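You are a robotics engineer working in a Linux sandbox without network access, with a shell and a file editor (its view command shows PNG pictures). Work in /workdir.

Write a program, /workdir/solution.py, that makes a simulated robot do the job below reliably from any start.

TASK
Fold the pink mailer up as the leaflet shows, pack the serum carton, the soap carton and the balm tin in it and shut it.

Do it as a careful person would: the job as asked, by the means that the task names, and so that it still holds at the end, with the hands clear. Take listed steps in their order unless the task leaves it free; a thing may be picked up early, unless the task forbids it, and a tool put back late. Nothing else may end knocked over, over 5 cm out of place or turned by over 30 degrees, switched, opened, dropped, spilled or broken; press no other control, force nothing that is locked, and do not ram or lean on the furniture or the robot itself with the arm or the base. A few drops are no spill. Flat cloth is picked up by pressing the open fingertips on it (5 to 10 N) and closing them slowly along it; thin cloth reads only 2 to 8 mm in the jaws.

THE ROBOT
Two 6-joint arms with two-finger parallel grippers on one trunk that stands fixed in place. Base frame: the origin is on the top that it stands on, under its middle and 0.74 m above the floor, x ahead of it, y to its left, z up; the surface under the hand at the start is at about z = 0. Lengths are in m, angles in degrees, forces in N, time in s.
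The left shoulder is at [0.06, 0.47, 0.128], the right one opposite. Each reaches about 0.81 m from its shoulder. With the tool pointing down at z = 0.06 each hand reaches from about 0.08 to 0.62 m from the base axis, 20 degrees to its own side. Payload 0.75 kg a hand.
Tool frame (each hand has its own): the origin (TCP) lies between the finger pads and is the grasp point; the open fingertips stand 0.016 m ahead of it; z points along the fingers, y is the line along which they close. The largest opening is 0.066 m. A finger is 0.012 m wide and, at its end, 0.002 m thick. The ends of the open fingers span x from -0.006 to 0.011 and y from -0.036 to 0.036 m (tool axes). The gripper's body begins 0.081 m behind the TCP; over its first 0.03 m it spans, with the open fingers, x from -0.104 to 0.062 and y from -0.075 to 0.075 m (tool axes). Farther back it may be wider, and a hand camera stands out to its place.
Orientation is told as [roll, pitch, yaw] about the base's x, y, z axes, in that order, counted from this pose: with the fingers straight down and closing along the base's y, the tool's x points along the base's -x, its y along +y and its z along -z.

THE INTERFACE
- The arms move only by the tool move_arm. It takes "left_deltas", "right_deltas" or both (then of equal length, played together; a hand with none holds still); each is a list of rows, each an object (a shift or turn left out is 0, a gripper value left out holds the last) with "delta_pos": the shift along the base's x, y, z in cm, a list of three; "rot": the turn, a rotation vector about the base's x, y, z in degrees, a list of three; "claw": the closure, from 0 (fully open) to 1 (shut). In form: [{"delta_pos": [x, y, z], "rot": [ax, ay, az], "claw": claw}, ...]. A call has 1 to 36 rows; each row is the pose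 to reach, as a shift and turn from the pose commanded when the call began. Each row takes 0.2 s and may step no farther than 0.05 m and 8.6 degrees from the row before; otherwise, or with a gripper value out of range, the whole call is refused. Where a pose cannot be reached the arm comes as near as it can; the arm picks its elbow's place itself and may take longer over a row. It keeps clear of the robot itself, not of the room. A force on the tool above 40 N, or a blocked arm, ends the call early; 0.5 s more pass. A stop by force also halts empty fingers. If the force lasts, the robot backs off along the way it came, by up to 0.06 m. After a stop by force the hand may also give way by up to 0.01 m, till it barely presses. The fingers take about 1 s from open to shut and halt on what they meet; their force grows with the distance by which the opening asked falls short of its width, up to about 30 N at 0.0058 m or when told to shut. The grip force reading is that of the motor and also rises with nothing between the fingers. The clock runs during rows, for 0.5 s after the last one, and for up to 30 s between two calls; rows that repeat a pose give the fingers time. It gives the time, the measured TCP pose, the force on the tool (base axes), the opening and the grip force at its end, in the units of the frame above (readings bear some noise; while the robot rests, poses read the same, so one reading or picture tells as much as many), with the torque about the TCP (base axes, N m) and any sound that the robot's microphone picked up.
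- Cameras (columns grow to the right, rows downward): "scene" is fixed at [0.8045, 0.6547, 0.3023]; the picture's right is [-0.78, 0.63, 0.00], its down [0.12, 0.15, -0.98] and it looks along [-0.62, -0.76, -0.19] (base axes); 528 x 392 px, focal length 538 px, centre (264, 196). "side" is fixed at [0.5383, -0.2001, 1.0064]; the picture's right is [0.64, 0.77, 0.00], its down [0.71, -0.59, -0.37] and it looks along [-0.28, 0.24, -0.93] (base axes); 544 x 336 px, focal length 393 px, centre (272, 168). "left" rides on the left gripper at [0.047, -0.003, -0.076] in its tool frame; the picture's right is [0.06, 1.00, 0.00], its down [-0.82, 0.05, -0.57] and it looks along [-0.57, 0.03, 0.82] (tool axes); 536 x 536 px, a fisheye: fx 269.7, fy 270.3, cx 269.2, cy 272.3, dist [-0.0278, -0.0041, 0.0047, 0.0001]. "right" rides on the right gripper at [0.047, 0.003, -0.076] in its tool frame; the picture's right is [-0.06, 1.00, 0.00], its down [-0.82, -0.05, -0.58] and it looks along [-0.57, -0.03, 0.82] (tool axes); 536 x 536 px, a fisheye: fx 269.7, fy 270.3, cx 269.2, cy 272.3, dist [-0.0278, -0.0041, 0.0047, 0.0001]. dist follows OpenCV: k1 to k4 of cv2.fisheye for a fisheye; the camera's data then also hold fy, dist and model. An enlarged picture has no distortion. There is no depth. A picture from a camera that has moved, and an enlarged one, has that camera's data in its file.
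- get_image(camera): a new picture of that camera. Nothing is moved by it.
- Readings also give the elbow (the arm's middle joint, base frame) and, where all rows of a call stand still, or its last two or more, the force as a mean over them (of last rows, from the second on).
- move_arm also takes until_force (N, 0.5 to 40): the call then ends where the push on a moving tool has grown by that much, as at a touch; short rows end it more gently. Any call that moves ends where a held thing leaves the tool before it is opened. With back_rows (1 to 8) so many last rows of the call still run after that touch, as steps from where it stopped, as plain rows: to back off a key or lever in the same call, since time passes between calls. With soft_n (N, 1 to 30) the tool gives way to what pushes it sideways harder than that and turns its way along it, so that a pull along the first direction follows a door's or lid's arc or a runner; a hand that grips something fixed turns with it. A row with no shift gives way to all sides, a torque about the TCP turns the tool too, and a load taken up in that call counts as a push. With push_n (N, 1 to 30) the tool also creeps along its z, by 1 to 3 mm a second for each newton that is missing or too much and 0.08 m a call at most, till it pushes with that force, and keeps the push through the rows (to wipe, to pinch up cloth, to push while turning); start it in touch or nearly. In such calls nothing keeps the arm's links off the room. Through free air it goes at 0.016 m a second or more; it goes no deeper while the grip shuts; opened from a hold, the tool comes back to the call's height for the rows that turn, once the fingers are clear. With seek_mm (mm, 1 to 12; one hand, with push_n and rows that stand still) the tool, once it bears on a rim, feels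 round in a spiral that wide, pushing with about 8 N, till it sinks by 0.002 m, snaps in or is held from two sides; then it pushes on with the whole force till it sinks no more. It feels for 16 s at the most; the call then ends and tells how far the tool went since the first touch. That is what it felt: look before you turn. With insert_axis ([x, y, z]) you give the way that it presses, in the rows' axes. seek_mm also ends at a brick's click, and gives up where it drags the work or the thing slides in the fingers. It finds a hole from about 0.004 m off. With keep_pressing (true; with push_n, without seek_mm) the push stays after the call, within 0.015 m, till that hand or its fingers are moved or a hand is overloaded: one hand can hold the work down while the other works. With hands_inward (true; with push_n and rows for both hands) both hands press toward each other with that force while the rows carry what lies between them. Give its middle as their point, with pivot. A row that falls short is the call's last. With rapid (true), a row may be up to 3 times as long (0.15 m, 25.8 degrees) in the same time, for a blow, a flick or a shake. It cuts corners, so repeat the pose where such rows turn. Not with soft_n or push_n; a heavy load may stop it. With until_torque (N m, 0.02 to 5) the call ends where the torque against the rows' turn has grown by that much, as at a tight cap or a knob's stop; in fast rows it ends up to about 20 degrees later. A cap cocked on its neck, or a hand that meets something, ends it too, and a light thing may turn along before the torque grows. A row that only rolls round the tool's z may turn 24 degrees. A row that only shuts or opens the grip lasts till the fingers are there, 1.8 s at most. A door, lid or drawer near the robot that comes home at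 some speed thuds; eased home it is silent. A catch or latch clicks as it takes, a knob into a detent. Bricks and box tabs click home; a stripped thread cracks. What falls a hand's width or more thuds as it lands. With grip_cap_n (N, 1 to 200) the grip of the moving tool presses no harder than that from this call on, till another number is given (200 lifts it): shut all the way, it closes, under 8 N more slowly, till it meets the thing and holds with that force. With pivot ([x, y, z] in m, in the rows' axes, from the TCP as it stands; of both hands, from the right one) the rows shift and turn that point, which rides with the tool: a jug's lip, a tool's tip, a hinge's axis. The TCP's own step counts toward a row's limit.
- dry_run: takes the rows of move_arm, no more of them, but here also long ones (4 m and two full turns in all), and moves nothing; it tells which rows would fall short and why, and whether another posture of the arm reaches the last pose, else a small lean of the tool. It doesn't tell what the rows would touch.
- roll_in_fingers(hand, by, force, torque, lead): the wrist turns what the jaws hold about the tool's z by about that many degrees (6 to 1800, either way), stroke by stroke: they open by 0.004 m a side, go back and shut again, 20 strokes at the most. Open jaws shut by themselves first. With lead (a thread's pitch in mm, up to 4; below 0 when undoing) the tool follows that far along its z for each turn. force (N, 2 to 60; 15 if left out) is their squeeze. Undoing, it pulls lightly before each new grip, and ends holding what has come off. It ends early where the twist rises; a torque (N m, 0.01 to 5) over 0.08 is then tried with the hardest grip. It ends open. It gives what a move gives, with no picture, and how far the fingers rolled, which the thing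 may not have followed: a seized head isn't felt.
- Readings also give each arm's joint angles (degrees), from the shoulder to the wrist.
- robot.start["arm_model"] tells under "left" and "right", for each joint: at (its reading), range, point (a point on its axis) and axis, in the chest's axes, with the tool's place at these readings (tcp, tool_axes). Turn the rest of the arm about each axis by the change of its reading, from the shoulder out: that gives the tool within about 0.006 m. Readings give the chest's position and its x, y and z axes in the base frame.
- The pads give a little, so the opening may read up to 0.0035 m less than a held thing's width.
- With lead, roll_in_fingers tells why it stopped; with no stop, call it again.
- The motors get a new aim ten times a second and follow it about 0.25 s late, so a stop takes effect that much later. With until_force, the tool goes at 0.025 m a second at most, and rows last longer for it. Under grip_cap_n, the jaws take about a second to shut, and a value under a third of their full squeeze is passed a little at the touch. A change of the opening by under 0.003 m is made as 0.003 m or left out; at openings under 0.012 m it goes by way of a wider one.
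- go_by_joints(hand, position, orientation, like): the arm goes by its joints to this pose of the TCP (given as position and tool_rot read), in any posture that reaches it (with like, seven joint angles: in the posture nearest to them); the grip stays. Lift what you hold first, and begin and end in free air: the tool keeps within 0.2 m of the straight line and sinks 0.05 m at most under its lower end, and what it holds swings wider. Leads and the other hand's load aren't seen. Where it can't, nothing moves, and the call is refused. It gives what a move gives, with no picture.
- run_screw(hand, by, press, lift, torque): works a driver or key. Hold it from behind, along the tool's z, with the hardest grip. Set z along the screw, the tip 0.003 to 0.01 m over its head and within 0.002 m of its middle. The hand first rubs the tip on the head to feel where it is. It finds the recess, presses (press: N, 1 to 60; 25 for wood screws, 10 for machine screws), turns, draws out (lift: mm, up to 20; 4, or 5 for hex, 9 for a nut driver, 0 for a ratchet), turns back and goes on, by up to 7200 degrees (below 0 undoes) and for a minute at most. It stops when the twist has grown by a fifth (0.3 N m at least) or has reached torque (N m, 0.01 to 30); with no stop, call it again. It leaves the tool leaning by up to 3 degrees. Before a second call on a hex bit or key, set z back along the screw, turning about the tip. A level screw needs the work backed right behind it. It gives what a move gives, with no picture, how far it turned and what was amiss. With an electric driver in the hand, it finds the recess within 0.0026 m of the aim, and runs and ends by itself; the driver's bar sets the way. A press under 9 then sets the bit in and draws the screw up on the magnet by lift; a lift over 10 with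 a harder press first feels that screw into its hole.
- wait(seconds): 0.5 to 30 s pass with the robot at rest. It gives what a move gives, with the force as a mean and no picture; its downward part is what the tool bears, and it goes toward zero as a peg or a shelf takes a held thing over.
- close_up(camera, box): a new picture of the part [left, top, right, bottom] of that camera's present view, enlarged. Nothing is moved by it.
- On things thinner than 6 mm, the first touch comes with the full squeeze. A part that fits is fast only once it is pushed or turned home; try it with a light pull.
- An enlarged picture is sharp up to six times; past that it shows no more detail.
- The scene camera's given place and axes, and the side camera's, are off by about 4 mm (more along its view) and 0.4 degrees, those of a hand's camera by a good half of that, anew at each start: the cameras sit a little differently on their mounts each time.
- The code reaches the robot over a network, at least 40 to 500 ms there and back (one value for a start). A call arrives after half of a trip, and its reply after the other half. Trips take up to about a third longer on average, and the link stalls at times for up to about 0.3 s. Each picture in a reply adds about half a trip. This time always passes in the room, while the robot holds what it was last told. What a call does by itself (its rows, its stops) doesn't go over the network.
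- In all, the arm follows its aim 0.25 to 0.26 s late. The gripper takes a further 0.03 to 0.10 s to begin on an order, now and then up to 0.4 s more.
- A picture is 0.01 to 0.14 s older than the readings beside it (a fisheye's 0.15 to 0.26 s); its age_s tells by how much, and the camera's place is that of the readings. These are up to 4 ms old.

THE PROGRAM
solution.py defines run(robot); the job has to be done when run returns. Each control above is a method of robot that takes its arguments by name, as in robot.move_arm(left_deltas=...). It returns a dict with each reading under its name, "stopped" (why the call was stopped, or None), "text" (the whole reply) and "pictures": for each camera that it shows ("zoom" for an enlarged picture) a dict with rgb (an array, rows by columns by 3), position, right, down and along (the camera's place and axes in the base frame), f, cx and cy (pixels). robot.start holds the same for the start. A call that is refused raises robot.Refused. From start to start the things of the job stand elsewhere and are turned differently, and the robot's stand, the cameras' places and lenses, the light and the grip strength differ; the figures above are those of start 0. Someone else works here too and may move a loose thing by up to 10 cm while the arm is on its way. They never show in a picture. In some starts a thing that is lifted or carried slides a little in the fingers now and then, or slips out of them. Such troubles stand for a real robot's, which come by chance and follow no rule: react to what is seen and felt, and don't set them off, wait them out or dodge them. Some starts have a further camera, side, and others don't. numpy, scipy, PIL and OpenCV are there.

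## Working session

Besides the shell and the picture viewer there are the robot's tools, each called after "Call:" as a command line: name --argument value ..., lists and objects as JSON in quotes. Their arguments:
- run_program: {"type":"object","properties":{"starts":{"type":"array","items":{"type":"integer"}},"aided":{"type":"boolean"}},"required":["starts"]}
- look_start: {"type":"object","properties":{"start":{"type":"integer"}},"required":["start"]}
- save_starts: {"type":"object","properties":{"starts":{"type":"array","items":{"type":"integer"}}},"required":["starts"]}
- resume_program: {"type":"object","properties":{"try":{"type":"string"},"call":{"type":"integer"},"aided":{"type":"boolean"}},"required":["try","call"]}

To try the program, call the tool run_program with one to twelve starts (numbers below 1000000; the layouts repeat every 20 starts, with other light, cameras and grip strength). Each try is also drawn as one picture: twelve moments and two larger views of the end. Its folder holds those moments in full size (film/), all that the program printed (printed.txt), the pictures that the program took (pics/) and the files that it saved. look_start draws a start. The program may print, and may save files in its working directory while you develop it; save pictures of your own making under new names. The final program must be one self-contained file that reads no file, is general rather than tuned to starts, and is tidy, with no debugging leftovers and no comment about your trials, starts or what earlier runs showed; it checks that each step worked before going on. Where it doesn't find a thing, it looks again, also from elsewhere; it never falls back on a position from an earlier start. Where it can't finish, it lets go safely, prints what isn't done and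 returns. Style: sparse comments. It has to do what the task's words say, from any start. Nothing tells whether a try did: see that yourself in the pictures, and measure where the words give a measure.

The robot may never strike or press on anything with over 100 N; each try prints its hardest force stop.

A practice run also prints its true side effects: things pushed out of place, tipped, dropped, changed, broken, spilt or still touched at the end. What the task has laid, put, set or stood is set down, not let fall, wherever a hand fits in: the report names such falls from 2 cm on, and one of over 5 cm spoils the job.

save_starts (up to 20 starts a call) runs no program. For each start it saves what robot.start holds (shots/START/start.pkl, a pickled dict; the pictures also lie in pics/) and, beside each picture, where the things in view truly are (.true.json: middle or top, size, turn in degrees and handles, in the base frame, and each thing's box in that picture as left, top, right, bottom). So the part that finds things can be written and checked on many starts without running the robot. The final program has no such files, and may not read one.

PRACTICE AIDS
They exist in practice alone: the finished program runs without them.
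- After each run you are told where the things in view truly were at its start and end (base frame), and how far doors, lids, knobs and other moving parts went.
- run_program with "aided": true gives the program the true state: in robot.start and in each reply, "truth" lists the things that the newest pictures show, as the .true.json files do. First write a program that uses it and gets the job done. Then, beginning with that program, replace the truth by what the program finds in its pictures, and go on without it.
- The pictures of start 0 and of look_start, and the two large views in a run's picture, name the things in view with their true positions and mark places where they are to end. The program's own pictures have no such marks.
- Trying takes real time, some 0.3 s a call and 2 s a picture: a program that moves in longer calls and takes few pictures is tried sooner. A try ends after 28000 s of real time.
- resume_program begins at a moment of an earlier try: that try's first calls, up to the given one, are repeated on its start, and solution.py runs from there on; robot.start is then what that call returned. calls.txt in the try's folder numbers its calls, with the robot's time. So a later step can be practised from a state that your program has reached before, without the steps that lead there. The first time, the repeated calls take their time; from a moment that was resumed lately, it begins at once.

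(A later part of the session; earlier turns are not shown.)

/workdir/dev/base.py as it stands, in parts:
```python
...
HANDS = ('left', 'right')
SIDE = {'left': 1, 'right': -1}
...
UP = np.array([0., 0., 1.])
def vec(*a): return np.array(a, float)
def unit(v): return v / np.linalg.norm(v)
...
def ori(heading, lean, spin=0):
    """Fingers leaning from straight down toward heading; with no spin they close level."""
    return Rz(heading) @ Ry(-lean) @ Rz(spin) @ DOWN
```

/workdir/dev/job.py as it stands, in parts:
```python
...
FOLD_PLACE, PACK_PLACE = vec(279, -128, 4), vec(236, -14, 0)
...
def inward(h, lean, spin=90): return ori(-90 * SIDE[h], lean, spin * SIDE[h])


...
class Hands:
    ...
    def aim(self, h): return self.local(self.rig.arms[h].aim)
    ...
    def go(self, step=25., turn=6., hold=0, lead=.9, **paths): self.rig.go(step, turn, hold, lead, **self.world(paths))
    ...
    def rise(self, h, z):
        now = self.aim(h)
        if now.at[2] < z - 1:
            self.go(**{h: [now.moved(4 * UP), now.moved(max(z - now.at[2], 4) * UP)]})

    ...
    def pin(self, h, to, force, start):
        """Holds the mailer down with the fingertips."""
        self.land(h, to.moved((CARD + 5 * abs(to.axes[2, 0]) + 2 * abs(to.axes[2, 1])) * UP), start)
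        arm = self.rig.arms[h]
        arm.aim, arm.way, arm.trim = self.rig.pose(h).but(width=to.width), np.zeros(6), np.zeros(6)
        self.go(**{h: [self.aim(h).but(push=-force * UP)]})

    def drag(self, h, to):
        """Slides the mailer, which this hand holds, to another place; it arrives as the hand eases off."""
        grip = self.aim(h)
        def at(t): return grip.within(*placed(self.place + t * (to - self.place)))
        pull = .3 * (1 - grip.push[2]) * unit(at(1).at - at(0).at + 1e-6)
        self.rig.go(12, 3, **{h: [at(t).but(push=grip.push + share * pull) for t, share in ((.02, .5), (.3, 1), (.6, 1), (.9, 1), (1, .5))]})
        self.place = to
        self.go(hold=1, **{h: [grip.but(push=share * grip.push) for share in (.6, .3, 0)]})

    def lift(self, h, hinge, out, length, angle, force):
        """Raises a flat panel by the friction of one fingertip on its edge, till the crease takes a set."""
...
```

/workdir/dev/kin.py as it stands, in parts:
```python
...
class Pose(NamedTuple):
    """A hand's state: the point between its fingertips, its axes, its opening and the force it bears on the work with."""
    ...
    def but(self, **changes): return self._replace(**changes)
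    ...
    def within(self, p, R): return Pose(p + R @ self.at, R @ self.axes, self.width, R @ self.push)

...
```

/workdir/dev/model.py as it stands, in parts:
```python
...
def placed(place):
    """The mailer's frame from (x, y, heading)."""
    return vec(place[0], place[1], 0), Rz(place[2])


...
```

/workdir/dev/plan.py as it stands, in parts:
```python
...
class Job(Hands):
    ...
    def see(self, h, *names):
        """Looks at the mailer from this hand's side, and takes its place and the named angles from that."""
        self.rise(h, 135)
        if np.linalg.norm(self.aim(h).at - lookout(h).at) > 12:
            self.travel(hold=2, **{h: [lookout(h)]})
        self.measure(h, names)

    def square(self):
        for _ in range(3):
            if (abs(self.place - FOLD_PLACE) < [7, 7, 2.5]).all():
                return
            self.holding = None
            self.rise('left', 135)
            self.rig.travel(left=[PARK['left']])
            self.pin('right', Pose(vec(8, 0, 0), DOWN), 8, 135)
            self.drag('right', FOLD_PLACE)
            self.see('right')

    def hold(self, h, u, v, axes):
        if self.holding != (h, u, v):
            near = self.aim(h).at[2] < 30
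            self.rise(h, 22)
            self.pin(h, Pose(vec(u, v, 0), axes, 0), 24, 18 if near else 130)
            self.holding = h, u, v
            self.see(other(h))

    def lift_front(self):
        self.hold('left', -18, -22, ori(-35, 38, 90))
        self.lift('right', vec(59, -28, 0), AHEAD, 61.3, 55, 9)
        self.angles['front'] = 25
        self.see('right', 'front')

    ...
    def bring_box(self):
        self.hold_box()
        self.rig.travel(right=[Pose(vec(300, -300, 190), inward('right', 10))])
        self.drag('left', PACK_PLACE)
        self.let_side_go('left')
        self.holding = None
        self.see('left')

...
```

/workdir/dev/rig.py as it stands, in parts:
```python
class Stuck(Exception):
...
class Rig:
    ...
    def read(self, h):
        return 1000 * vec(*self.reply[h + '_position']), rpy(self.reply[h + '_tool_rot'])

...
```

```bash
cd /workdir/dev; grep -n "def square" -A22 old/plan_v2.py; grep -n "def drag" -A14 old/job_v2.py; grep -n "def wedge" -A22 old/job_v2.py; cd ..; ./tr "'061_start8',36,92" | grep -v "settle\|rise\|land:59[01]\|see:" | cut -c1-160
```

```text
39:    def square_blank(self):
40-        for _ in range(3):
41-            self.see('right')
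42-            if (abs(self.place - FOLD_PLACE) < [7, 7, 2.5]).all():
43-                return
44-            self.pin('left', 20, 80, inward('left', 40, 0), 5, 90)
45-            self.pin('right', 20, -80, inward('right', 15), 5, 90)
46-            self.drag(HANDS, FOLD_PLACE, False)
47-            self.rise('left', 60)
48-        self.see('right')
49-
50-    def front_wall(self):
51-        self.hold('left', 85, 50, inward('left', 40, 0))
52-        self.until('right', ('front ear', -1), 14, 29, lambda: self.lift('right', vec(85, -94.5, 0), 55.8, 62, 7))
53-        self.hold('left', 30, 45, inward('left', 40, 0))
54-        self.until('right', 'front', 14, 28, self.wedge_front_wall)
55-        self.hold('left', -18, -22, ori(-35, 38, 90))
56-        self.until('right', 'front', 86, 95, lambda: self.fold('right', vec(59, -22, 0), vec(1, 0, 0), 61.3, ori(150, 45, 90), 0, 170, 10, 10))
57-
58-    def ears(self, h):
59-        s = SIDE[h]
60-        v, grip = (45, ori(-65, 35, 90)) if s < 0 else (-38, inward('right', 8, 180))
61-        hinge, ear = vec(-88, 94.5 * s, 0), ('back ear', s)
67:    def drag(self, hands, to, turning):
68-        """Slides the mailer, which these hands hold, to another place."""
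69-        grips, paths = {h: self.aim(h) for h in hands}, {h: [] for h in hands}
70-        for t, share in ((.02, .15), (.25, .3), (.5, .3), (.75, .3), (1, .3), (1, 0)):
71-            for h, grip in grips.items():
72-                first, last, pose = (grip.within(*placed(self.place + k * (to - self.place))) for k in (0, 1, t))
73-                push = pose.push + share * (1 - pose.push[2]) * unit(last.at - first.at + 1e-6)
74-                paths[h].append(pose.but(push=push, axes=pose.axes if turning else first.axes))
75-        self.rig.go(12, 3, **paths)
76-        self.place = to
77-
78-    def lift(self, h, hinge, length, angle, force):
79-        """Raises a flat panel at the side by the friction of one fingertip on its edge, till the crease takes a set."""
80-        out = vec(0, SIDE[h], 0)
81-        def at(a, r, force=0., down=0.):
104:    def wedge_front_wall(self):
105-        """Slides a finger under the raised ear and on under the wall, and lifts that."""
106-        def at(a, v, push=(0, 0, 0)):
107-            return by_lower_tip(vec(59 + 46 * cos(a), v, 46 * sin(a)), inward('right', 52), OPEN, vec(*push))
108-        self.travel(right=[at(4, -172).moved(40 * UP)])
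109-        self.go(step=15, right=[at(4, -165)])
110-        self.rig.settle('right')
111-        self.go(step=6, right=[at(4, -135), at(3, -100, (0, 3, 0)), at(3, -80, (0, 4, 0))])
112-        self.go(step=5, right=[at(a, -80, (-5 * sin(a), 0, 5 * cos(a))) for a in range(10, 61, 10)])
113-        self.go(step=10, right=[at(40, -84), at(22, -100), at(18, -175)])
114-
115-    def sweep_front_ear(self, h):
116-        """Pushes the ear round its upright hinge, low down, so that the wall stays where it is."""
117-        s = SIDE[h]
118-        def at(a, force=0.):
119-            way, normal = vec(-sin(a), s * cos(a), 0), vec(-cos(a), -s * sin(a), 0)
120-            axes = ori(-s * np.interp(a, [40, 120], [135, 90]), 38, 90 * s)
121-            return Pose(vec(60, 94.5 * s, 16) + 44 * way - 4 * normal, axes, 0, force * normal)
122-        self.travel(**{h: [at(-80).moved(70 * UP)]})
123-        self.go(step=12, **{h: [at(a, 2 * (a > -30)) for a in np.r_[-80:131:10]]})
124-        self.go(step=15, **{h: [at(a) for a in (110, 85, 60, 40)] + [at(40).moved(65 * UP)]})
125-
126-    def crease_front_ear(self, h):
39    see [ 250.6 -114.8  -22.8] 
41 square:869 |L [-155 492 198] d[-0.9 -2.1 -1.5] F[1 0 1] P[0 0 0] w66.0
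46 square/pin/land:593 |R [8 -1 4] d[-0. -0.6 2. ] F[1 -3 12] P[0 0 -3] w65.6
47 square/pin:602 |R [8 -1 3] d[0. -0.1 -0. ] F[0 -1 11] P[0 0 -8] w65.6
48 square/drag:609 |R [35 2 3] d[-3.8 -0.1 -0.1] F[-3 -3 11] P[1 0 -8] w65.9 M[11.4 -4.1 3.6]
49 square/drag:611 |R [7 0 3] d[-0.8 0.5 0.1] F[-2 -2 0] P[0 0 0] w66.0 M[-16.4 9. -23.1]
53    see [ 262.6 -119.   -19.1] 
55 square:869 |L [-136 501 198] d[-1.7 -1.7 -1.7] F[1 -1 -1] P[0 0 0] w66.0
60 square/pin/land:593 |R [9 0 3] d[0.8 -0.3 1.1] F[0 0 9] P[0 0 -3] w65.9
61 square/pin:602 |R [9 0 3] d[-0. 0. 0.] F[-1 1 11] P[0 0 -8] w65.9
62 square/drag:609 |R [22 0 3] d[-5. 0.2 -0.1] F[-4 -4 12] P[1 0 -8] w65.9 M[5.6 -2.6 2.8]
63 square/drag:611 |R [9 2 4] d[0.2 2.3 0.9] F[-1 -1 0] P[0 0 0] w66.0 M[-10. 6.4 -20.3]
67    see [ 269.  -121.6  -16.3] 
69 square:869 |L [-118 508 198] d[-2. -1.3 -1.5] F[1 0 0] P[0 0 0] w66.0
74 square/pin/land:593 |R [9 -1 3] d[0.7 -0.8 0.8] F[1 2 10] P[0 0 -3] w65.9
75 square/pin:602 |R [9 -1 3] d[0. -0.1 -0. ] F[0 1 9] P[0 0 -8] w65.7
76 square/drag:609 |R [19 -1 3] d[-1.1 0.1 0.1] F[-2 -2 11] P[1 0 -8] w66.0 M[3.2 -1.8 1.9]
77 square/drag:611 |R [8 0 3] d[-0.8 0.7 0.2] F[-1 -1 2] P[0 0 0] w65.9 M[-6.8 4.8 -18.4]
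81    see [ 272.6 -123.2  -14.6] 
86 lift_front/hold/pin/land:593 |L [-17 -23 5] d[0.8 -1.1 1.5] F[-1 0 8] P[0 0 -3] w0.0
87 lift_front/hold/pin:602 |L [-18 -23 4] d[-0.4 -0.3 -0.5] F[3 -4 27] P[0 0 -24] w0.0
90    see [ 273.  -123.6  -14.4] 
```

```bash
cd /workdir; ./tr "'061_start7',-62,999" | grep -v "settle\|rise\|land:59[01]\|see:" | cut -c1-250
```

```text
212    see [ 271.6 -123.4    4.5] 
218 lift_side/lift/land:593 |L [-1 202 3] d[-0.9 0.1 0.7] F[1 0 11] P[0 0 -3] w54.2
219 lift_side/lift:621 |L [-1 202 4] d[-0.6 0.4 -0.2] F[-1 1 1] P[0 0 0] w54.2
220 lift_side/lift:622 |L [0 204 3] d[-0.1 2.3 -1.3] F[-1 4 4] P[0 0 0] w42.5
221 lift_side/lift:586 |L [0 203 3] d[-0.2 1.7 -1.1] F[0 10 0] P[0 -9 -1] w43.4 |R [-23 -37 4] d[-0. -0.3 -0. ] F[1 -6 25] P[0 6 -24] w0.0
222 lift_side/lift:586 |L [0 170 57] d[0.1 7.4 -2. ] F[-2 9 12] P[0 -3 -8] w43.0 |R [-23 -37 4] d[-0. -0.3 -0.1] F[0 -2 31] P[0 2 -24] w0.0 in+=62 to+=4
223 lift_side/lift:586 |L [-1 172 71] d[-0.8 -1.1 -2.1] F[1 -2 0] P[0 0 0] w42.1 |R [-23 -37 4] d[-0. -0.3 0. ] F[-1 0 31] P[0 0 -24] w0.0 in+=29 to+=0
227    see [ 271.6 -123.4    4.5] 
229 crease_side/raise_side:702 |L [9 214 82] d[0.7 -0.4 0.6] F[1 -2 0] P[0 0 0] w40.0
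230 crease_side/raise_side:703 |L [9 216 23] d[1. 1.3 1.4] F[0 0 0] P[0 0 0] w40.0
231 crease_side/raise_side/along_side:586 |L [8 57 116] d[-0.2 -0.5 -0.1] F[-1 4 0] P[0 -2 -1] w40.0 |R [-23 -37 4] d[-0. -0.3 -0. ] F[1 -1 29] P[0 2 -24] w0.0 in+=55 to+=10 ou+=75
232 crease_side/raise_side/along_side:586 |L [9 159 81] d[1.3 -0.6 0.2] F[1 -2 0] P[0 0 0] w66.1 |R [-23 -37 4] d[-0. -0.3 0. ] F[1 0 31] P[0 0 -24] w0.0 in+=30 to+=1 ou+=35
233 crease_side/crease_top:710 |L [9 140 58] d[1.1 0.4 1.5] F[-1 2 1] P[0 0 0] w66.1
236 crease_side/crease_top/along_side:586 |L [7 67 95] d[-1.2 -0.4 -2.3] F[-1 5 1] P[0 -3 -1] w66.1 |R [-23 -37 4] d[0. -0.3 0. ] F[0 -2 28] P[0 2 -24] w0.0 ou+=91
237 crease_side/crease_top/along_side:586 |L [6 56 77] d[-2.2 -1.1 -12.7] F[1 1 12] P[0 -4 -14] w65.0 |R [-23 -37 4] d[-0. -0.3 -0.1] F[0 -3 30] P[0 3 -24] w0.0 to+=85 in+=45 ou+=87 frea+=89
238 crease_side/crease_top/along_side:586 |L [6 52 65] d[-1.9 -0.1 -3.6] F[0 -5 20] P[0 9 -12] w64.1 |R [-23 -37 4] d[0.1 -0.2 -0.1] F[2 9 32] P[0 -7 -24] w0.0 to+=98 ou+=89
239 crease_side/crease_top/along_side:586 |L [8 124 67] d[-0.4 -1.2 -2. ] F[2 -2 -1] P[0 0 0] w66.1 |R [-23 -37 4] d[0. -0.3 0. ] F[0 0 31] P[0 0 -24] w0.0 in+=30 to+=55 ou+=42
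240 crease_side/crease_top:716 |L [9 183 137] d[0.8 -1.6 -2.4] F[1 -3 -1] P[0 0 0] w66.1
243    see [ 271.6 -123.4    4.5] 
248    see [ 271.3 -123.6    4.2] 
250 close_side/take_back_ear:670 |R [-93 -95 81] d[-0. -0.6 -0.5] F[0 1 0] P[0 0 0] w23.6
251 close_side/take_back_ear:671 |R [-93 -94 32] d[0.3 0.3 0. ] F[-1 1 0] P[0 0 0] w23.6
252 close_side/take_back_ear:673 |R [-93 -95 30] d[0.4 -0.2 -1.2] F[0 0 1] P[0 0 0] w1.8 baea-=90
253 close_side/raise_back_wall:676 |R [-31 -94 35] d[-3.5 0.3 1.2] F[-4 -2 8] P[0 0 -8] w1.8 M[63.4 5.1 0.9] back=9
254 close_side/raise_back_wall:676 |R [-22 -90 46] d[4.9 4.5 12.4] F[-9 -4 26] P[0 0 -8] w1.8 M[70. 9. -0.]
256    see [ 341.6 -114.6    4.1] 
258 close_side/roll_side:730 |L [10 173 52] d[2.1 0. 0.6] F[0 0 1] P[0 0 0] w50.0
259 close_side/roll_side:731 |L [10 116 54] d[2. -1.9 3.1] F[-2 3 2] P[0 -1 1] w50.0 to+=67 ou+=66 in+=32
260 close_side/roll_side:732 |L [8 83 69] d[-0.3 0.6 0.7] F[-2 7 2] P[0 -3 0] w50.4 to+=56 in+=30 ou+=90 frea+=92
261 close_side/roll_side:733 |L [9 76 60] d[1.5 0.5 3.5] F[-2 6 2] P[0 -2 0] w58.7
262 close_side/roll_side/along_side:586 |L [9 85 30] d[1.2 2.9 -5.6] F[-3 3 1] P[0 3 -3] w38.0 |R [-91 -94 46] d[7.5 4.8 11.7] F[-5 -1 27] P[0 -2 -8] w2.0 in+=58 ou+=88 to+=88 frea+=89
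263 close_side/roll_side:735 |L [7 82 8] d[-1.4 1.3 -7.5] F[0 -3 1] P[0 0 -3] w38.0 in+=54 to+=98
264 close_side/roll_side:736 |L [7 96 7] d[-0.7 0.9 -5.5] F[0 3 3] P[0 0 -5] w13.3 |R [-90 -95 45] d[8.9 3.6 11.5] F[-1 1 3] P[0 -2 -8] w1.8 M[3. 0.2 0.1] in+=100 to+=79 baea+=90 STOP stopped in row 7 (left hand): the held thing left the tool; 
265 close_side/roll_side:736 |L [8 95 13] d[-0.1 -0.2 -0.3] F[0 0 -2] P[0 0 -5] w8.5 |R [-89 -95 46] d[9.3 3.4 11.8] F[-2 0 20] P[0 -2 -8] w1.8 M[3.4 0.2 0.3] to+=81 ou-=2 CLICK2
266 close_side/leave_side:740 |L [8 94 15] d[-0.2 -1. 1.7] F[-1 1 -2] P[0 0 -4] w11.5 M[4. 0.4 0.1] in+=98
267 close_side/leave_side:741 |L [9 93 21] d[0.8 -2.4 7.8] F[1 0 -2] P[0 0 0] w23.6 M[4. 0.6 0.1]
268 close_side/leave_side:742 |L [12 90 101] d[4.1 -5.4 15.8] F[-2 5 0] P[0 0 0] w23.6 M[4.2 0.9 0.1]
269 close_side/seat_side/jump:180 M[4.2 0.9 0.1]
270 let_go:1056 |L [12 90 103] d[0.8 -2.2 3.4] F[0 2 -2] P[0 0 0] w39.4 M[4.5 0.6 0.3]
```

```bash
cd /workdir/dev; grep -n "def side" -A48 old/plan_v2.py | head -80; grep -n "def on_back_ear" -A20 old/job_v2.py; cd ..; for s in 0 1 2 3 5 6; do echo S$s; ./tr "'058_start$s',35,85" | grep " see \|drag" | cut -c1-220 | head -6; done
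```

```text
137:    def on_back_ear(self, angle, width=0, press=8):
138-        up, out = vec(-cos(angle), 0, sin(angle)), vec(sin(angle), 0, cos(angle))
139-        return Pose(vec(-59, -94.5, 1.5) + 34 * up + 30 * out, ori(180, angle - 60 + min(angle / 2, 10), 180), width, -press * UP)
140-
141-    def take_back_ear(self):
142-        grip = self.on_back_ear(0, 24, 0)
143-        self.travel(right=[grip.moved(90 * UP), grip.moved(50 * UP)])
144-        self.go(step=12, right=[grip])
145-        self.rig.settle('right')
146-        self.go(hold=4, right=[grip.but(width=0)])
147-
148-    def raise_back_wall(self):
149-        self.go(step=4, turn=4, right=[self.on_back_ear(a) for a in range(0, 94, 3)])
150-
151-    def leave_back_ear(self):
152-        self.go(hold=2, right=[self.on_back_ear(92, 0, 0), self.on_back_ear(92, 22, 0)])
153-        self.go(right=[self.on_back_ear(92, 22, 0).moved(vec(30, 0, 50))])
154-
155-    # The side walls
156-
157-    def on_side(self, h, finger, outer, top, inner, r, lean, width, force):
S0
39    see [ 248.3 -110.6   12.6] 
53 square_blank/drag:602 |L [50 52 7] d[-7.9 -0.7 0.4] F[-3 8 11] P[0 0 -5] w0.0 |R [31 -104 4] d[-2.8 1.8 0.1] F[-1 1 8] P[0 0 -5] w0.0 M[21.5 -15. -3.3]
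58    see [ 270.5 -126.1    9.1] 
70 square_blank/drag:602 |L [28 73 6] d[-7.6 -1.6 -0.1] F[-4 8 12] P[0 0 -5] w0.0 |R [21 -87 4] d[0.1 -1.9 0.2] F[2 1 5] P[0 0 -5] w0.0 M[4.8 -5. -1.8]
75    see [ 275.3 -131.1    7.3] 
S1
39    see [ 289.9 -137.8   -7.5] 
53 square_blank/drag:602 |L [0 96 6] d[7.9 5.6 0.1] F[3 -1 4] P[0 0 -5] w0.0 |R [24 -68 4] d[0.8 -1.9 0.2] F[-3 -4 11] P[0 0 -5] w0.0 M[-2.4 8.7 4.7]
58    see [ 287.5 -128.5   -2.7] 
70 square_blank/drag:602 |L [9 84 6] d[6.7 2.3 -0.1] F[4 -3 4] P[0 0 -5] w0.0 |R [20 -78 4] d[-0.2 -0.6 0.2] F[-2 -3 7] P[0 0 -5] w0.0 M[-1.8 1. 1.4]
75    see [ 285.7 -127.1   -1.2] 
S2
37    see [265.  -99.4  -2.7] 
51 square_blank/drag:602 |L [30 57 6] d[4.4 2.6 -0.1] F[-2 8 10] P[0 0 -5] w0.0 |R [41 -106 3] d[-3.4 -0.8 -0.2] F[1 0 4] P[0 0 -5] w0.0 M[12.8 -24.5 2.5]
56    see [ 277.9 -124.1   -0.3] 
69 square_blank/drag:602 |L [19 79 6] d[4.1 1.5 0. ] F[1 0 8] P[0 0 -5] w0.0 |R [21 -80 4] d[-5.7 1.7 0. ] F[-6 -3 12] P[0 0 -5] w0.0
74    see [ 279.1 -124.7    0. ] 
S3
39    see [ 247.6 -129.5   14.1] 
53 square_blank/drag:602 |L [52 67 6] d[-12.4 -2.1 -0.1] F[-3 5 10] P[0 0 -5] w0.0 |R [35 -90 3] d[-1. -1.4 -0.1] F[-4 -2 8] P[0 0 -5] w0.0 M[20.1 -1.8 -2.5]
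58    see [ 268.4 -131.2   11.6] 
72 square_blank/drag:602 |L [28 76 6] d[-13.3 -2. -0.4] F[-4 4 10] P[0 0 -5] w0.0 |R [20 -80 3] d[-0.2 0.5 -0.1] F[-2 1 8] P[0 0 -5] w0.0
77    see [ 269.6 -131.6   11. ] 
S5
39    see [ 251.8 -113.3  -15.7] 
51 square_blank/drag:602 |L [26 78 6] d[3.8 2.6 0.1] F[0 3 7] P[0 0 -5] w0.0 |R [71 -74 4] d[-4.9 1.2 0.3] F[-5 -4 11] P[0 0 -5] w0.0 M[22.4 -9.8 12.9]
56    see [ 275.1 -123.4   -2.8] 
68 square_blank/drag:602 |L [21 79 6] d[6.4 2. -0.1] F[3 -1 6] P[0 0 -5] w0.0 |R [29 -80 4] d[-4.2 1.4 0.1] F[-5 -3 9] P[0 0 -5] w0.0 M[3. -1.3 2.2]
73    see [ 278.9 -124.6   -0.8] 
83 square_blank/drag:602 |L [20 81 6] d[7.1 3.1 0.1] F[3 -1 5] P[0 0 -5] w0.0 |R [22 -79 3] d[-4.2 2.6 -0. ] F[-6 -2 12] P[0 0 -5] w0.0
S6
37    see [288.5 -97.9 -11.3] 
49 square_blank/drag:602 |L [3 57 6] d[7.8 6. -0. ] F[-2 5 10] P[0 0 -5] w0.0 |R [33 -102 4] d[-4.1 1.7 0.3] F[-1 2 7] P[0 0 -5] w0.0 M[-2.8 -20.9 5.8]
54    see [ 286.1 -119.8   -5.7] 
67 square_blank/drag:602 |L [10 80 6] d[10. 6.7 -0.1] F[3 0 2] P[0 0 -5] w0.0 |R [22 -81 4] d[-5. 3.8 0.4] F[-4 0 9] P[0 0 -5] w0.0 M[-1. 0. 1.8]
72    see [ 285.5 -120.8   -4.1] 
84 square_blank/drag:602 |L [8 79 6] d[5.8 4.3 -0.5] F[2 1 7] P[0 0 -5] w0.0 |R [21 -83 4] d[-3.8 1.1 0.3] F[-3 -1 8] P[0 0 -5] w0.0 M[-3.4 -4.4 2.6]
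```

```bash
cd /workdir/dev; grep -n "raise_back_wall" -B22 -A16 old/plan_v2.py; cd ..;  ./tr "'058_start2',170,330" | grep "back_ear:6\|raise_back\|leave_back" | cut -c1-250 | tail -8; ./tr "'061_start12',400,449" | grep "take_back\|raise_back\|leave_back\|roll_side\|leave_side\|seat" | cut -c1-250
```

```text
71-        self.see('left')
72-        self.ears('left')
73-
74-    def crease_side(self, h):
75-        s = SIDE[h]
76-        self.until(h, ('inner', s), 14, {('inner', s): 25, ('top', s): 8}, lambda: self.lift(h, vec(0, 162.5 * s, 0), 62.7, 70, 9))
77-        self.until(h, ('top', s), 42, {('outer', s): 48, ('top', s): 54, ('inner', s): 25}, lambda: (self.raise_side(h), self.crease_top(h)))
78-
79-    def close_side(self, h):
80-        s = SIDE[h]
81-        for name in ('outer', 'top', 'inner'):
82-            del self.angles[name, s]
83-        self.roll_side(h)
84-        self.leave_side(h)
85-        self.seat_side(h)
86-        self.angles.update({(name, s): 90 for name in ('outer', 'top', 'inner')})
87-
88-    def left_crease(self): self.crease_side('left')
89-
90-    def back_wall(self):
91-        self.see('right')
92-        self.take_back_ear()
93:        self.raise_back_wall()
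94-        self.angles['back'] = 88
95-        self.see('left', 'back')
96-
97-    def left_side(self):
98-        self.close_side('left')
99-        self.take_side('left')
100-        self.leave_back_ear()
101-        self.see('right')
102-
103-    def right_crease(self): self.crease_side('right')
104-
105-    def right_side(self):
106-        self.close_side('right')
107-        self.see('right')
108-
109-    def bring_box(self):
413 close_side/take_back_ear:670 |R [-93 -95 82] d[0.4 -1. 0.3] F[1 0 1] P[0 0 0] w23.7
414 close_side/take_back_ear:671 |R [-93 -96 31] d[-0. -1.2 -0.4] F[-1 0 1] P[0 0 0] w23.7
415 close_side/take_back_ear/settle:267 |R [-92 -93 32] d[1. 1.1 0.9] F[1 -1 0] P[0 0 0] w23.7
416 close_side/take_back_ear/settle:267 |R [-93 -96 30] d[0.1 -1.7 -1.3] F[1 1 -1] P[0 0 0] w23.7
417 close_side/take_back_ear/settle:267 |R [-93 -94 33] d[0.3 0. 1.4] F[1 -1 -1] P[0 0 0] w23.7
418 close_side/take_back_ear:673 |R [-93 -94 33] d[0.1 0.8 1.9] F[0 0 0] P[0 0 0] w1.9 baea-=90
419 close_side/raise_back_wall:676 |R [-32 -91 36] d[-4.4 3. 2. ] F[-4 -2 8] P[0 0 -8] w1.9 M[59. 13.5 0.6] back=8 ou+=40
420 close_side/raise_back_wall:676 |R [-23 -89 47] d[4.6 5.6 12.8] F[-9 -3 26] P[0 0 -8] w1.9 M[65.2 17.4 0.4]
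424 close_side/roll_side:730 |L [8 173 53] d[-0.3 -0.2 1.6] F[-1 1 1] P[0 0 0] w49.3
425 close_side/roll_side:731 |L [8 117 55] d[0.1 -1.4 4.3] F[-1 2 2] P[0 -1 1] w49.6 to+=58 ou+=65 in+=40
426 close_side/roll_side:732 |L [7 83 69] d[-1.2 0.4 1.1] F[0 6 1] P[0 -3 0] w49.6 to+=45 in+=34 ou+=90
427 close_side/roll_side:733 |L [9 76 60] d[0.6 -0.2 3.6] F[-1 5 2] P[0 -2 0] w59.2 to+=48 frea+=97
428 close_side/roll_side/along_side:586 |L [9 85 30] d[0.9 3.2 -5.1] F[-1 3 1] P[0 3 -3] w37.8 |R [-88 -94 46] d[7.4 6. 11.7] F[-5 0 24] P[0 -2 -8] w1.9 in+=65 ou+=88 to+=81 frea+=89
429 close_side/roll_side:735 |L [7 82 10] d[-1.3 1.6 -4.8] F[-1 -1 0] P[0 0 -3] w37.8 in+=61 to+=91
430 close_side/roll_side:736 |L [7 95 7] d[-1.1 -0. -6.4] F[2 -7 0] P[0 0 -5] w8.3 M[3. -0. 0.5] ou+=90 in+=110 to+=70 baea+=90
431 close_side/leave_side:740 |L [6 97 7] d[-1.5 1.7 -6.2] F[1 -6 0] P[0 0 -4] w12.5 M[3. 0.2 0.6] in+=106 to+=74
432 close_side/leave_side:741 |L [6 97 8] d[-1.8 2.2 -4.6] F[1 -1 -1] P[0 0 0] w23.7 M[3. 0.2 0.6]
433 close_side/leave_side:742 |L [7 95 85] d[-1. -0.3 -0.5] F[-1 1 -1] P[0 0 0] w23.7 M[3. 0.1 0.4] in+=104
434 close_side/seat_side:747 |L [12 91 91] d[-2. 0.4 0.9] F[-2 4 0] P[0 0 0] w0.0 M[3. 0.3 0.4]
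435 close_side/seat_side:748 |L [12 92 70] d[-1.8 0.7 -1.9] F[2 -6 1] P[0 0 0] w0.0 M[3.5 0.3 0.2]
436 close_side/seat_side/settle:267 |L [13 92 70] d[-0.9 0.8 -1.7] F[-2 3 -1] P[0 0 0] w0.0 M[3.5 0.3 0.2]
437 close_side/seat_side/settle:267 |L [15 92 73] d[0.6 0.8 0.9] F[0 0 1] P[0 0 0] w0.0 M[3.8 0.3 0.2]
438 close_side/seat_side/settle:267 |L [14 91 70] d[-0.4 0.2 -1.5] F[-1 1 1] P[0 0 0] w0.0 M[3.8 0.3 0.2]
439 close_side/seat_side:750 |L [15 92 67] d[1.2 0.5 1.5] F[-1 -1 22] P[0 0 -20] w0.0 M[4. 0.4 0.5] to+=90 in+=89 CLICK2
440 close_side/seat_side:751 |L [14 94 90] d[-0.2 2.6 -0.3] F[0 4 0] P[0 0 0] w0.0 M[4. 0.4 0.5]
441 close_side/leave_back_ear:679 |R [-26 -88 43] d[2.2 6.6 8.8] F[-4 -1 10] P[0 0 0] w21.8 M[49.2 13.4 2.7] back=1
442 close_side/leave_back_ear:680 |R [1 -92 86] d[-0.8 2.7 1.6] F[-2 -1 0] P[0 0 0] w21.8 M[68.8 12.3 4.4]
```

```bash
cd /workdir; ./tr "'058_start2',0,999,only='back_wall',full=True" | cut -c1-250 | head -16; for r in 05[0-7]*; do :; done; for d in runs/05[0-7]_*; do if [ -f $d/dev.pkl ]; then ./tr "'$(basename $d)',0,999,only='raise_back_wall',full=True" 2>/dev/null | grep raise_back | cut -c1-230 | sed "s/^/$(basename $d) /" | head -2; fi; done
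```

```text
330 back_wall/see/rise:571 |L [34 166 160] d[-0.6 0.6 0.3] F[-1 2 0] P[0 0 0] w66.0 |R [-22 -36 135] d[0.9 0.2 0.1] F[0 0 -1] P[0 0 0] w0.0
331 back_wall/see:855 |L [35 165 161] d[-0.5 0.1 0.5] F[0 1 -1] P[0 0 0] w66.0 |R [35 -163 160] d[0.4 2.1 -0.1] F[2 1 1] P[0 0 0] w66.0
333    see [ 275.8 -124.8    0.4] 
335 back_wall/take_back_ear:670 |L [35 165 161] d[-0.4 -0.3 0.5] F[0 1 0] P[0 0 0] w66.0 |R [-92 -92 81] d[0.7 2.1 -0.2] F[0 1 1] P[0 0 0] w23.2
336 back_wall/take_back_ear:671 |L [35 165 161] d[-0.5 -0.3 0.5] F[-1 1 -1] P[0 0 0] w66.0 |R [-93 -93 32] d[0.2 1.7 0.5] F[0 1 0] P[0 0 0] w23.2
337 back_wall/take_back_ear/settle:258 |L [35 165 161] d[-0.5 -0.4 0.5] F[-1 1 0] P[0 0 0] w66.0 |R [-92 -95 32] d[0.8 -0.9 0.1] F[0 -1 0] P[0 0 0] w23.2
338 back_wall/take_back_ear/settle:258 |L [35 165 161] d[-0.5 -0.4 0.5] F[0 2 -1] P[0 0 0] w66.0 |R [-94 -93 31] d[-0.9 1.6 -0.8] F[0 0 -2] P[0 0 0] w23.2
339 back_wall/take_back_ear/settle:258 |L [35 165 161] d[-0.5 -0.7 0.8] F[-1 1 -1] P[0 0 0] w66.0 |R [-93 -94 32] d[0.1 0.7 0.6] F[1 1 -1] P[0 0 0] w23.2
340 back_wall/take_back_ear:673 |L [35 164 161] d[-0.5 -0.8 0.8] F[-1 1 -1] P[0 0 0] w66.0 |R [-93 -94 32] d[0.5 0.6 0.7] F[1 1 0] P[0 0 0] w1.6 baea-=90
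341 back_wall/raise_back_wall:676 |L [35 164 161] d[-0.4 -1.1 0.7] F[-1 2 -1] P[0 0 0] w66.0 |R [-35 -95 36] d[-7.5 -1. 2.3] F[-4 -4 11] P[0 0 -8] w1.6 back=82
342 back_wall/raise_back_wall:676 |L [35 164 161] d[-0.4 -1.2 0.7] F[-1 0 -1] P[0 0 0] w66.0 |R [-31 -96 33] d[-3.8 -1. -0.4] F[-3 -5 11] P[0 0 -8] w1.6 back=88
344    see [ 277.  -125.6    0.2] 
```

```bash
cd /workdir; ls runs | tr '\n' ' '; for d in runs/0[3-5]*; do if [ -f $d/dev.pkl ]; then ./tr "'$(basename $d)',0,999,full=True" 2>/dev/null | grep "back=" | cut -c1-230 | sed "s/^/$(basename $d) /" | head -3; fi; done
```

```text
002_start0 003_start17 004_start1 004_start2 004_start4 005_start4 006_start4 007_start4 008_start4 009_start4 010_start4 011_start4 012_start4 013_start4 014_start4 015_start4 016_start4 017_start4 018_start4 019_start4 020_start4 021_start4 022_start4 023_start4 024_start4 025_start4 026_start4 027_start4 028_start4 029_start4 030_start4 031_start4 032_start4 033_start4 034_start4 035_start4 036_start4 037_start4 038_start4 039_start4 040_start4 041_start4 042_start4 043_start4 044_start4 045_start4 046_start4 047_start4 048_start4 049_start4 050_start4 051_start4 052_start4 053_start4 054_start4 055_start4 056_start4 057_start4 058_start0 058_start1 058_start2 058_start3 058_start5 058_start6 059_start1 060_start5 061_start1 061_start10 061_start12 061_start3 061_start7 061_start8 058_start2 341 back_wall/raise_back_wall:676 |L [35 164 161] d[-0.4 -1.1 0.7] F[-1 2 -1] P[0 0 0] w66.0 |R [-35 -95 36] d[-7.5 -1. 2.3] F[-4 -4 11] P[0 0 -8] w1.6 back=82
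058_start2 342 back_wall/raise_back_wall:676 |L [35 164 161] d[-0.4 -1.2 0.7] F[-1 0 -1] P[0 0 0] w66.0 |R [-31 -96 33] d[-3.8 -1. -0.4] F[-3 -5 11] P[0 0 -8] w1.6 back=88
058_start2 531 flaps/pinch_wing:577 |L [-29 23 190] d[16.4 12.9 4.7] F[5 24 13] P[0 -1 -8] w2.8 |R [-53 -65 108] d[0.4 -12.5 -10.9] F[-6 -37 7] P[0 1 0] w21.2 M[5.8 16.8 -5.4] wi-=24 tuck=60 lid=-0 back=90
```

```bash
cd /workdir/dev; python3 - <<'E'
p=open('plan.py').read(); j=open('job.py').read()
a=p.index("    def square(self):"); b=p.index("    def hold(self, h, u, v, axes):")
p=p[:a]+'''    def square(self):
        """Slides the mailer to where both hands reach all of it."""
        for _ in range(3):
            if (abs(self.place - FOLD_PLACE) < [7, 7, 2.5]).all():
                return
            self.holding = None
            for h in HANDS:
                self.rise(h, 135)
            if self.angles.get(('inner', 1), 0) < 8:
                for h in HANDS:
                    self.pin(h, Pose(vec(30, 132 * SIDE[h], 0), inward(h, 14), 0), 6, 90)
                self.drag(HANDS, FOLD_PLACE)
                self.rise('left', 135)
            else:
                self.pin('right', Pose(vec(-10, -39, 0), inward('right', 10, 180), 0), 6, 135)
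                self.drag(['right'], np.r_[FOLD_PLACE[:2], self.place[2]])
            self.see('right')

'''+p[b:]
p=p.replace("self.drag('left', PACK_PLACE)","self.drag(['left'], PACK_PLACE)")
p=p.replace("AHEAD, 61.3, 55, 9)","AHEAD, 61.3, 64, 15)")
p=p.replace("""            self.angles['back'] = 88
            self.see('left', 'back')
""","""            self.angles['back'] = 88
            self.see('left', 'back')
            if self.angles['back'] < 70:
                raise Stuck('the back wall did not rise')
""")
a=j.index("    def drag(self, h, to):"); b=j.index("    def lift(self, h, hinge")
j=j[:a]+'''    def drag(self, hands, to):
        """Slides the mailer, which these hands hold, to another place; it arrives as they ease off."""
        grips, paths = {h: self.aim(h) for h in hands}, {}
        for h, grip in grips.items():
            way = [grip.within(*placed(self.place + t * (to - self.place))) for t in (0, .02, .3, .6, .9, 1)]
            paths[h] = [b.but(push=grip.push + share * (1 - grip.push[2]) * unit(b.at - a.at + 1e-9))
                        for a, b, share in zip(way, way[1:], (.2, .35, .35, .35, .25))]
        self.rig.go(12, 3, **paths)
        self.place = to
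        self.go(hold=1, **{h: [grip.but(push=share * grip.push) for share in (.6, .3, 0)] for h, grip in grips.items()})

'''+j[b:]
j=j.replace("""        return Pose(vec(-59, -94.5, 1.5) + 34 * up + 30 * out, ori(180, angle - 60 + min(angle / 2, 10), 180), width, -press * UP)
""","""        axes = ori(180, np.interp(angle, [0, 20, 93], [-55, -22, 32]), 180)
        return Pose(vec(-59, -94.5, 1.5) + 17 * up + 38 * out, axes, width, -press * np.interp(angle, [15, 60], [.55, 1]) * UP)
""")
open('plan.py','w').write(p); open('job.py','w').write(j)
E
cd ..; ./mk '' ; for P in 250,-110,33 250,-120,-23 293,-135,-7 288,-88,20; do PLACE=$P python3 dev/sim.py 2>&1 | grep "square\|dry ok\|Stuck\|back_ear:\|raise_back\|take_back\|leave_back\|roll_side" | cut -c1-170; done
```

```text
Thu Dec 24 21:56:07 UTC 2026
== square
! 136 take_back_ear right 1 from baea- row 0 at [ 2.  4. -4.]
! 137 raise_back_wall right 0 from baea- row 15 at [5. 0. 0.]
! 138 raise_back_wall right 1 from frea- row 0 at [-19.   3. -32.]
! 143 roll_side/along_side right 0 from baea- row 5 at [  3.   2. -16.]
! 145 roll_side left 1 from frea+ row 8 at [-23.  -4. -40.]
! 153 leave_back_ear right 0 from baea- row 0 at [ 13.   2. -24.]
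! 186 roll_side/along_side left 1 from ou+ row 7 at [ 2.  0. -4.]
! 188 roll_side right 1 from frea- row 6 at [-9.  6. -8.]
dry ok 276 calls 620 s
== square
! 136 take_back_ear right 1 from baea- row 0 at [ 2.  4. -4.]
! 137 raise_back_wall right 0 from baea- row 15 at [ 5. -0. -0.]
! 138 raise_back_wall right 1 from frea- row 0 at [-19.   3. -32.]
! 143 roll_side/along_side right 0 from baea- row 5 at [  3.   2. -16.]
! 145 roll_side left 1 from frea+ row 8 at [-23.  -4. -40.]
! 153 leave_back_ear right 0 from baea- row 0 at [ 13.   2. -24.]
! 186 roll_side/along_side left 1 from ou+ row 7 at [ 2.  0. -4.]
! 188 roll_side right 1 from frea- row 6 at [-9.  6. -8.]
dry ok 276 calls 620 s
== square
! 136 take_back_ear right 1 from baea- row 0 at [ 2.  4. -4.]
! 137 raise_back_wall right 0 from baea- row 15 at [ 5. -0. -0.]
! 138 raise_back_wall right 1 from frea- row 0 at [-19.   3. -32.]
! 143 roll_side/along_side right 0 from baea- row 5 at [  3.   2. -16.]
! 145 roll_side left 1 from frea+ row 8 at [-23.  -4. -40.]
! 153 leave_back_ear right 0 from baea- row 0 at [ 13.   2. -24.]
! 186 roll_side/along_side left 1 from ou+ row 7 at [ 2.  0. -4.]
! 188 roll_side right 1 from frea- row 6 at [-9.  6. -8.]
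dry ok 276 calls 618 s
== square
! 136 take_back_ear right 1 from baea- row 0 at [ 2.  4. -4.]
! 137 raise_back_wall right 0 from baea- row 15 at [ 5. -0.  0.]
! 138 raise_back_wall right 1 from frea- row 0 at [-19.   3. -32.]
! 143 roll_side/along_side right 0 from baea- row 5 at [  3.   2. -16.]
! 145 roll_side left 1 from frea+ row 8 at [-23.  -4. -40.]
! 153 leave_back_ear right 0 from baea- row 0 at [ 13.   2. -24.]
! 186 roll_side/along_side left 1 from ou+ row 7 at [ 2.  0. -4.]
! 188 roll_side right 1 from frea- row 6 at [-9.  6. -8.]
dry ok 276 calls 619 s
```

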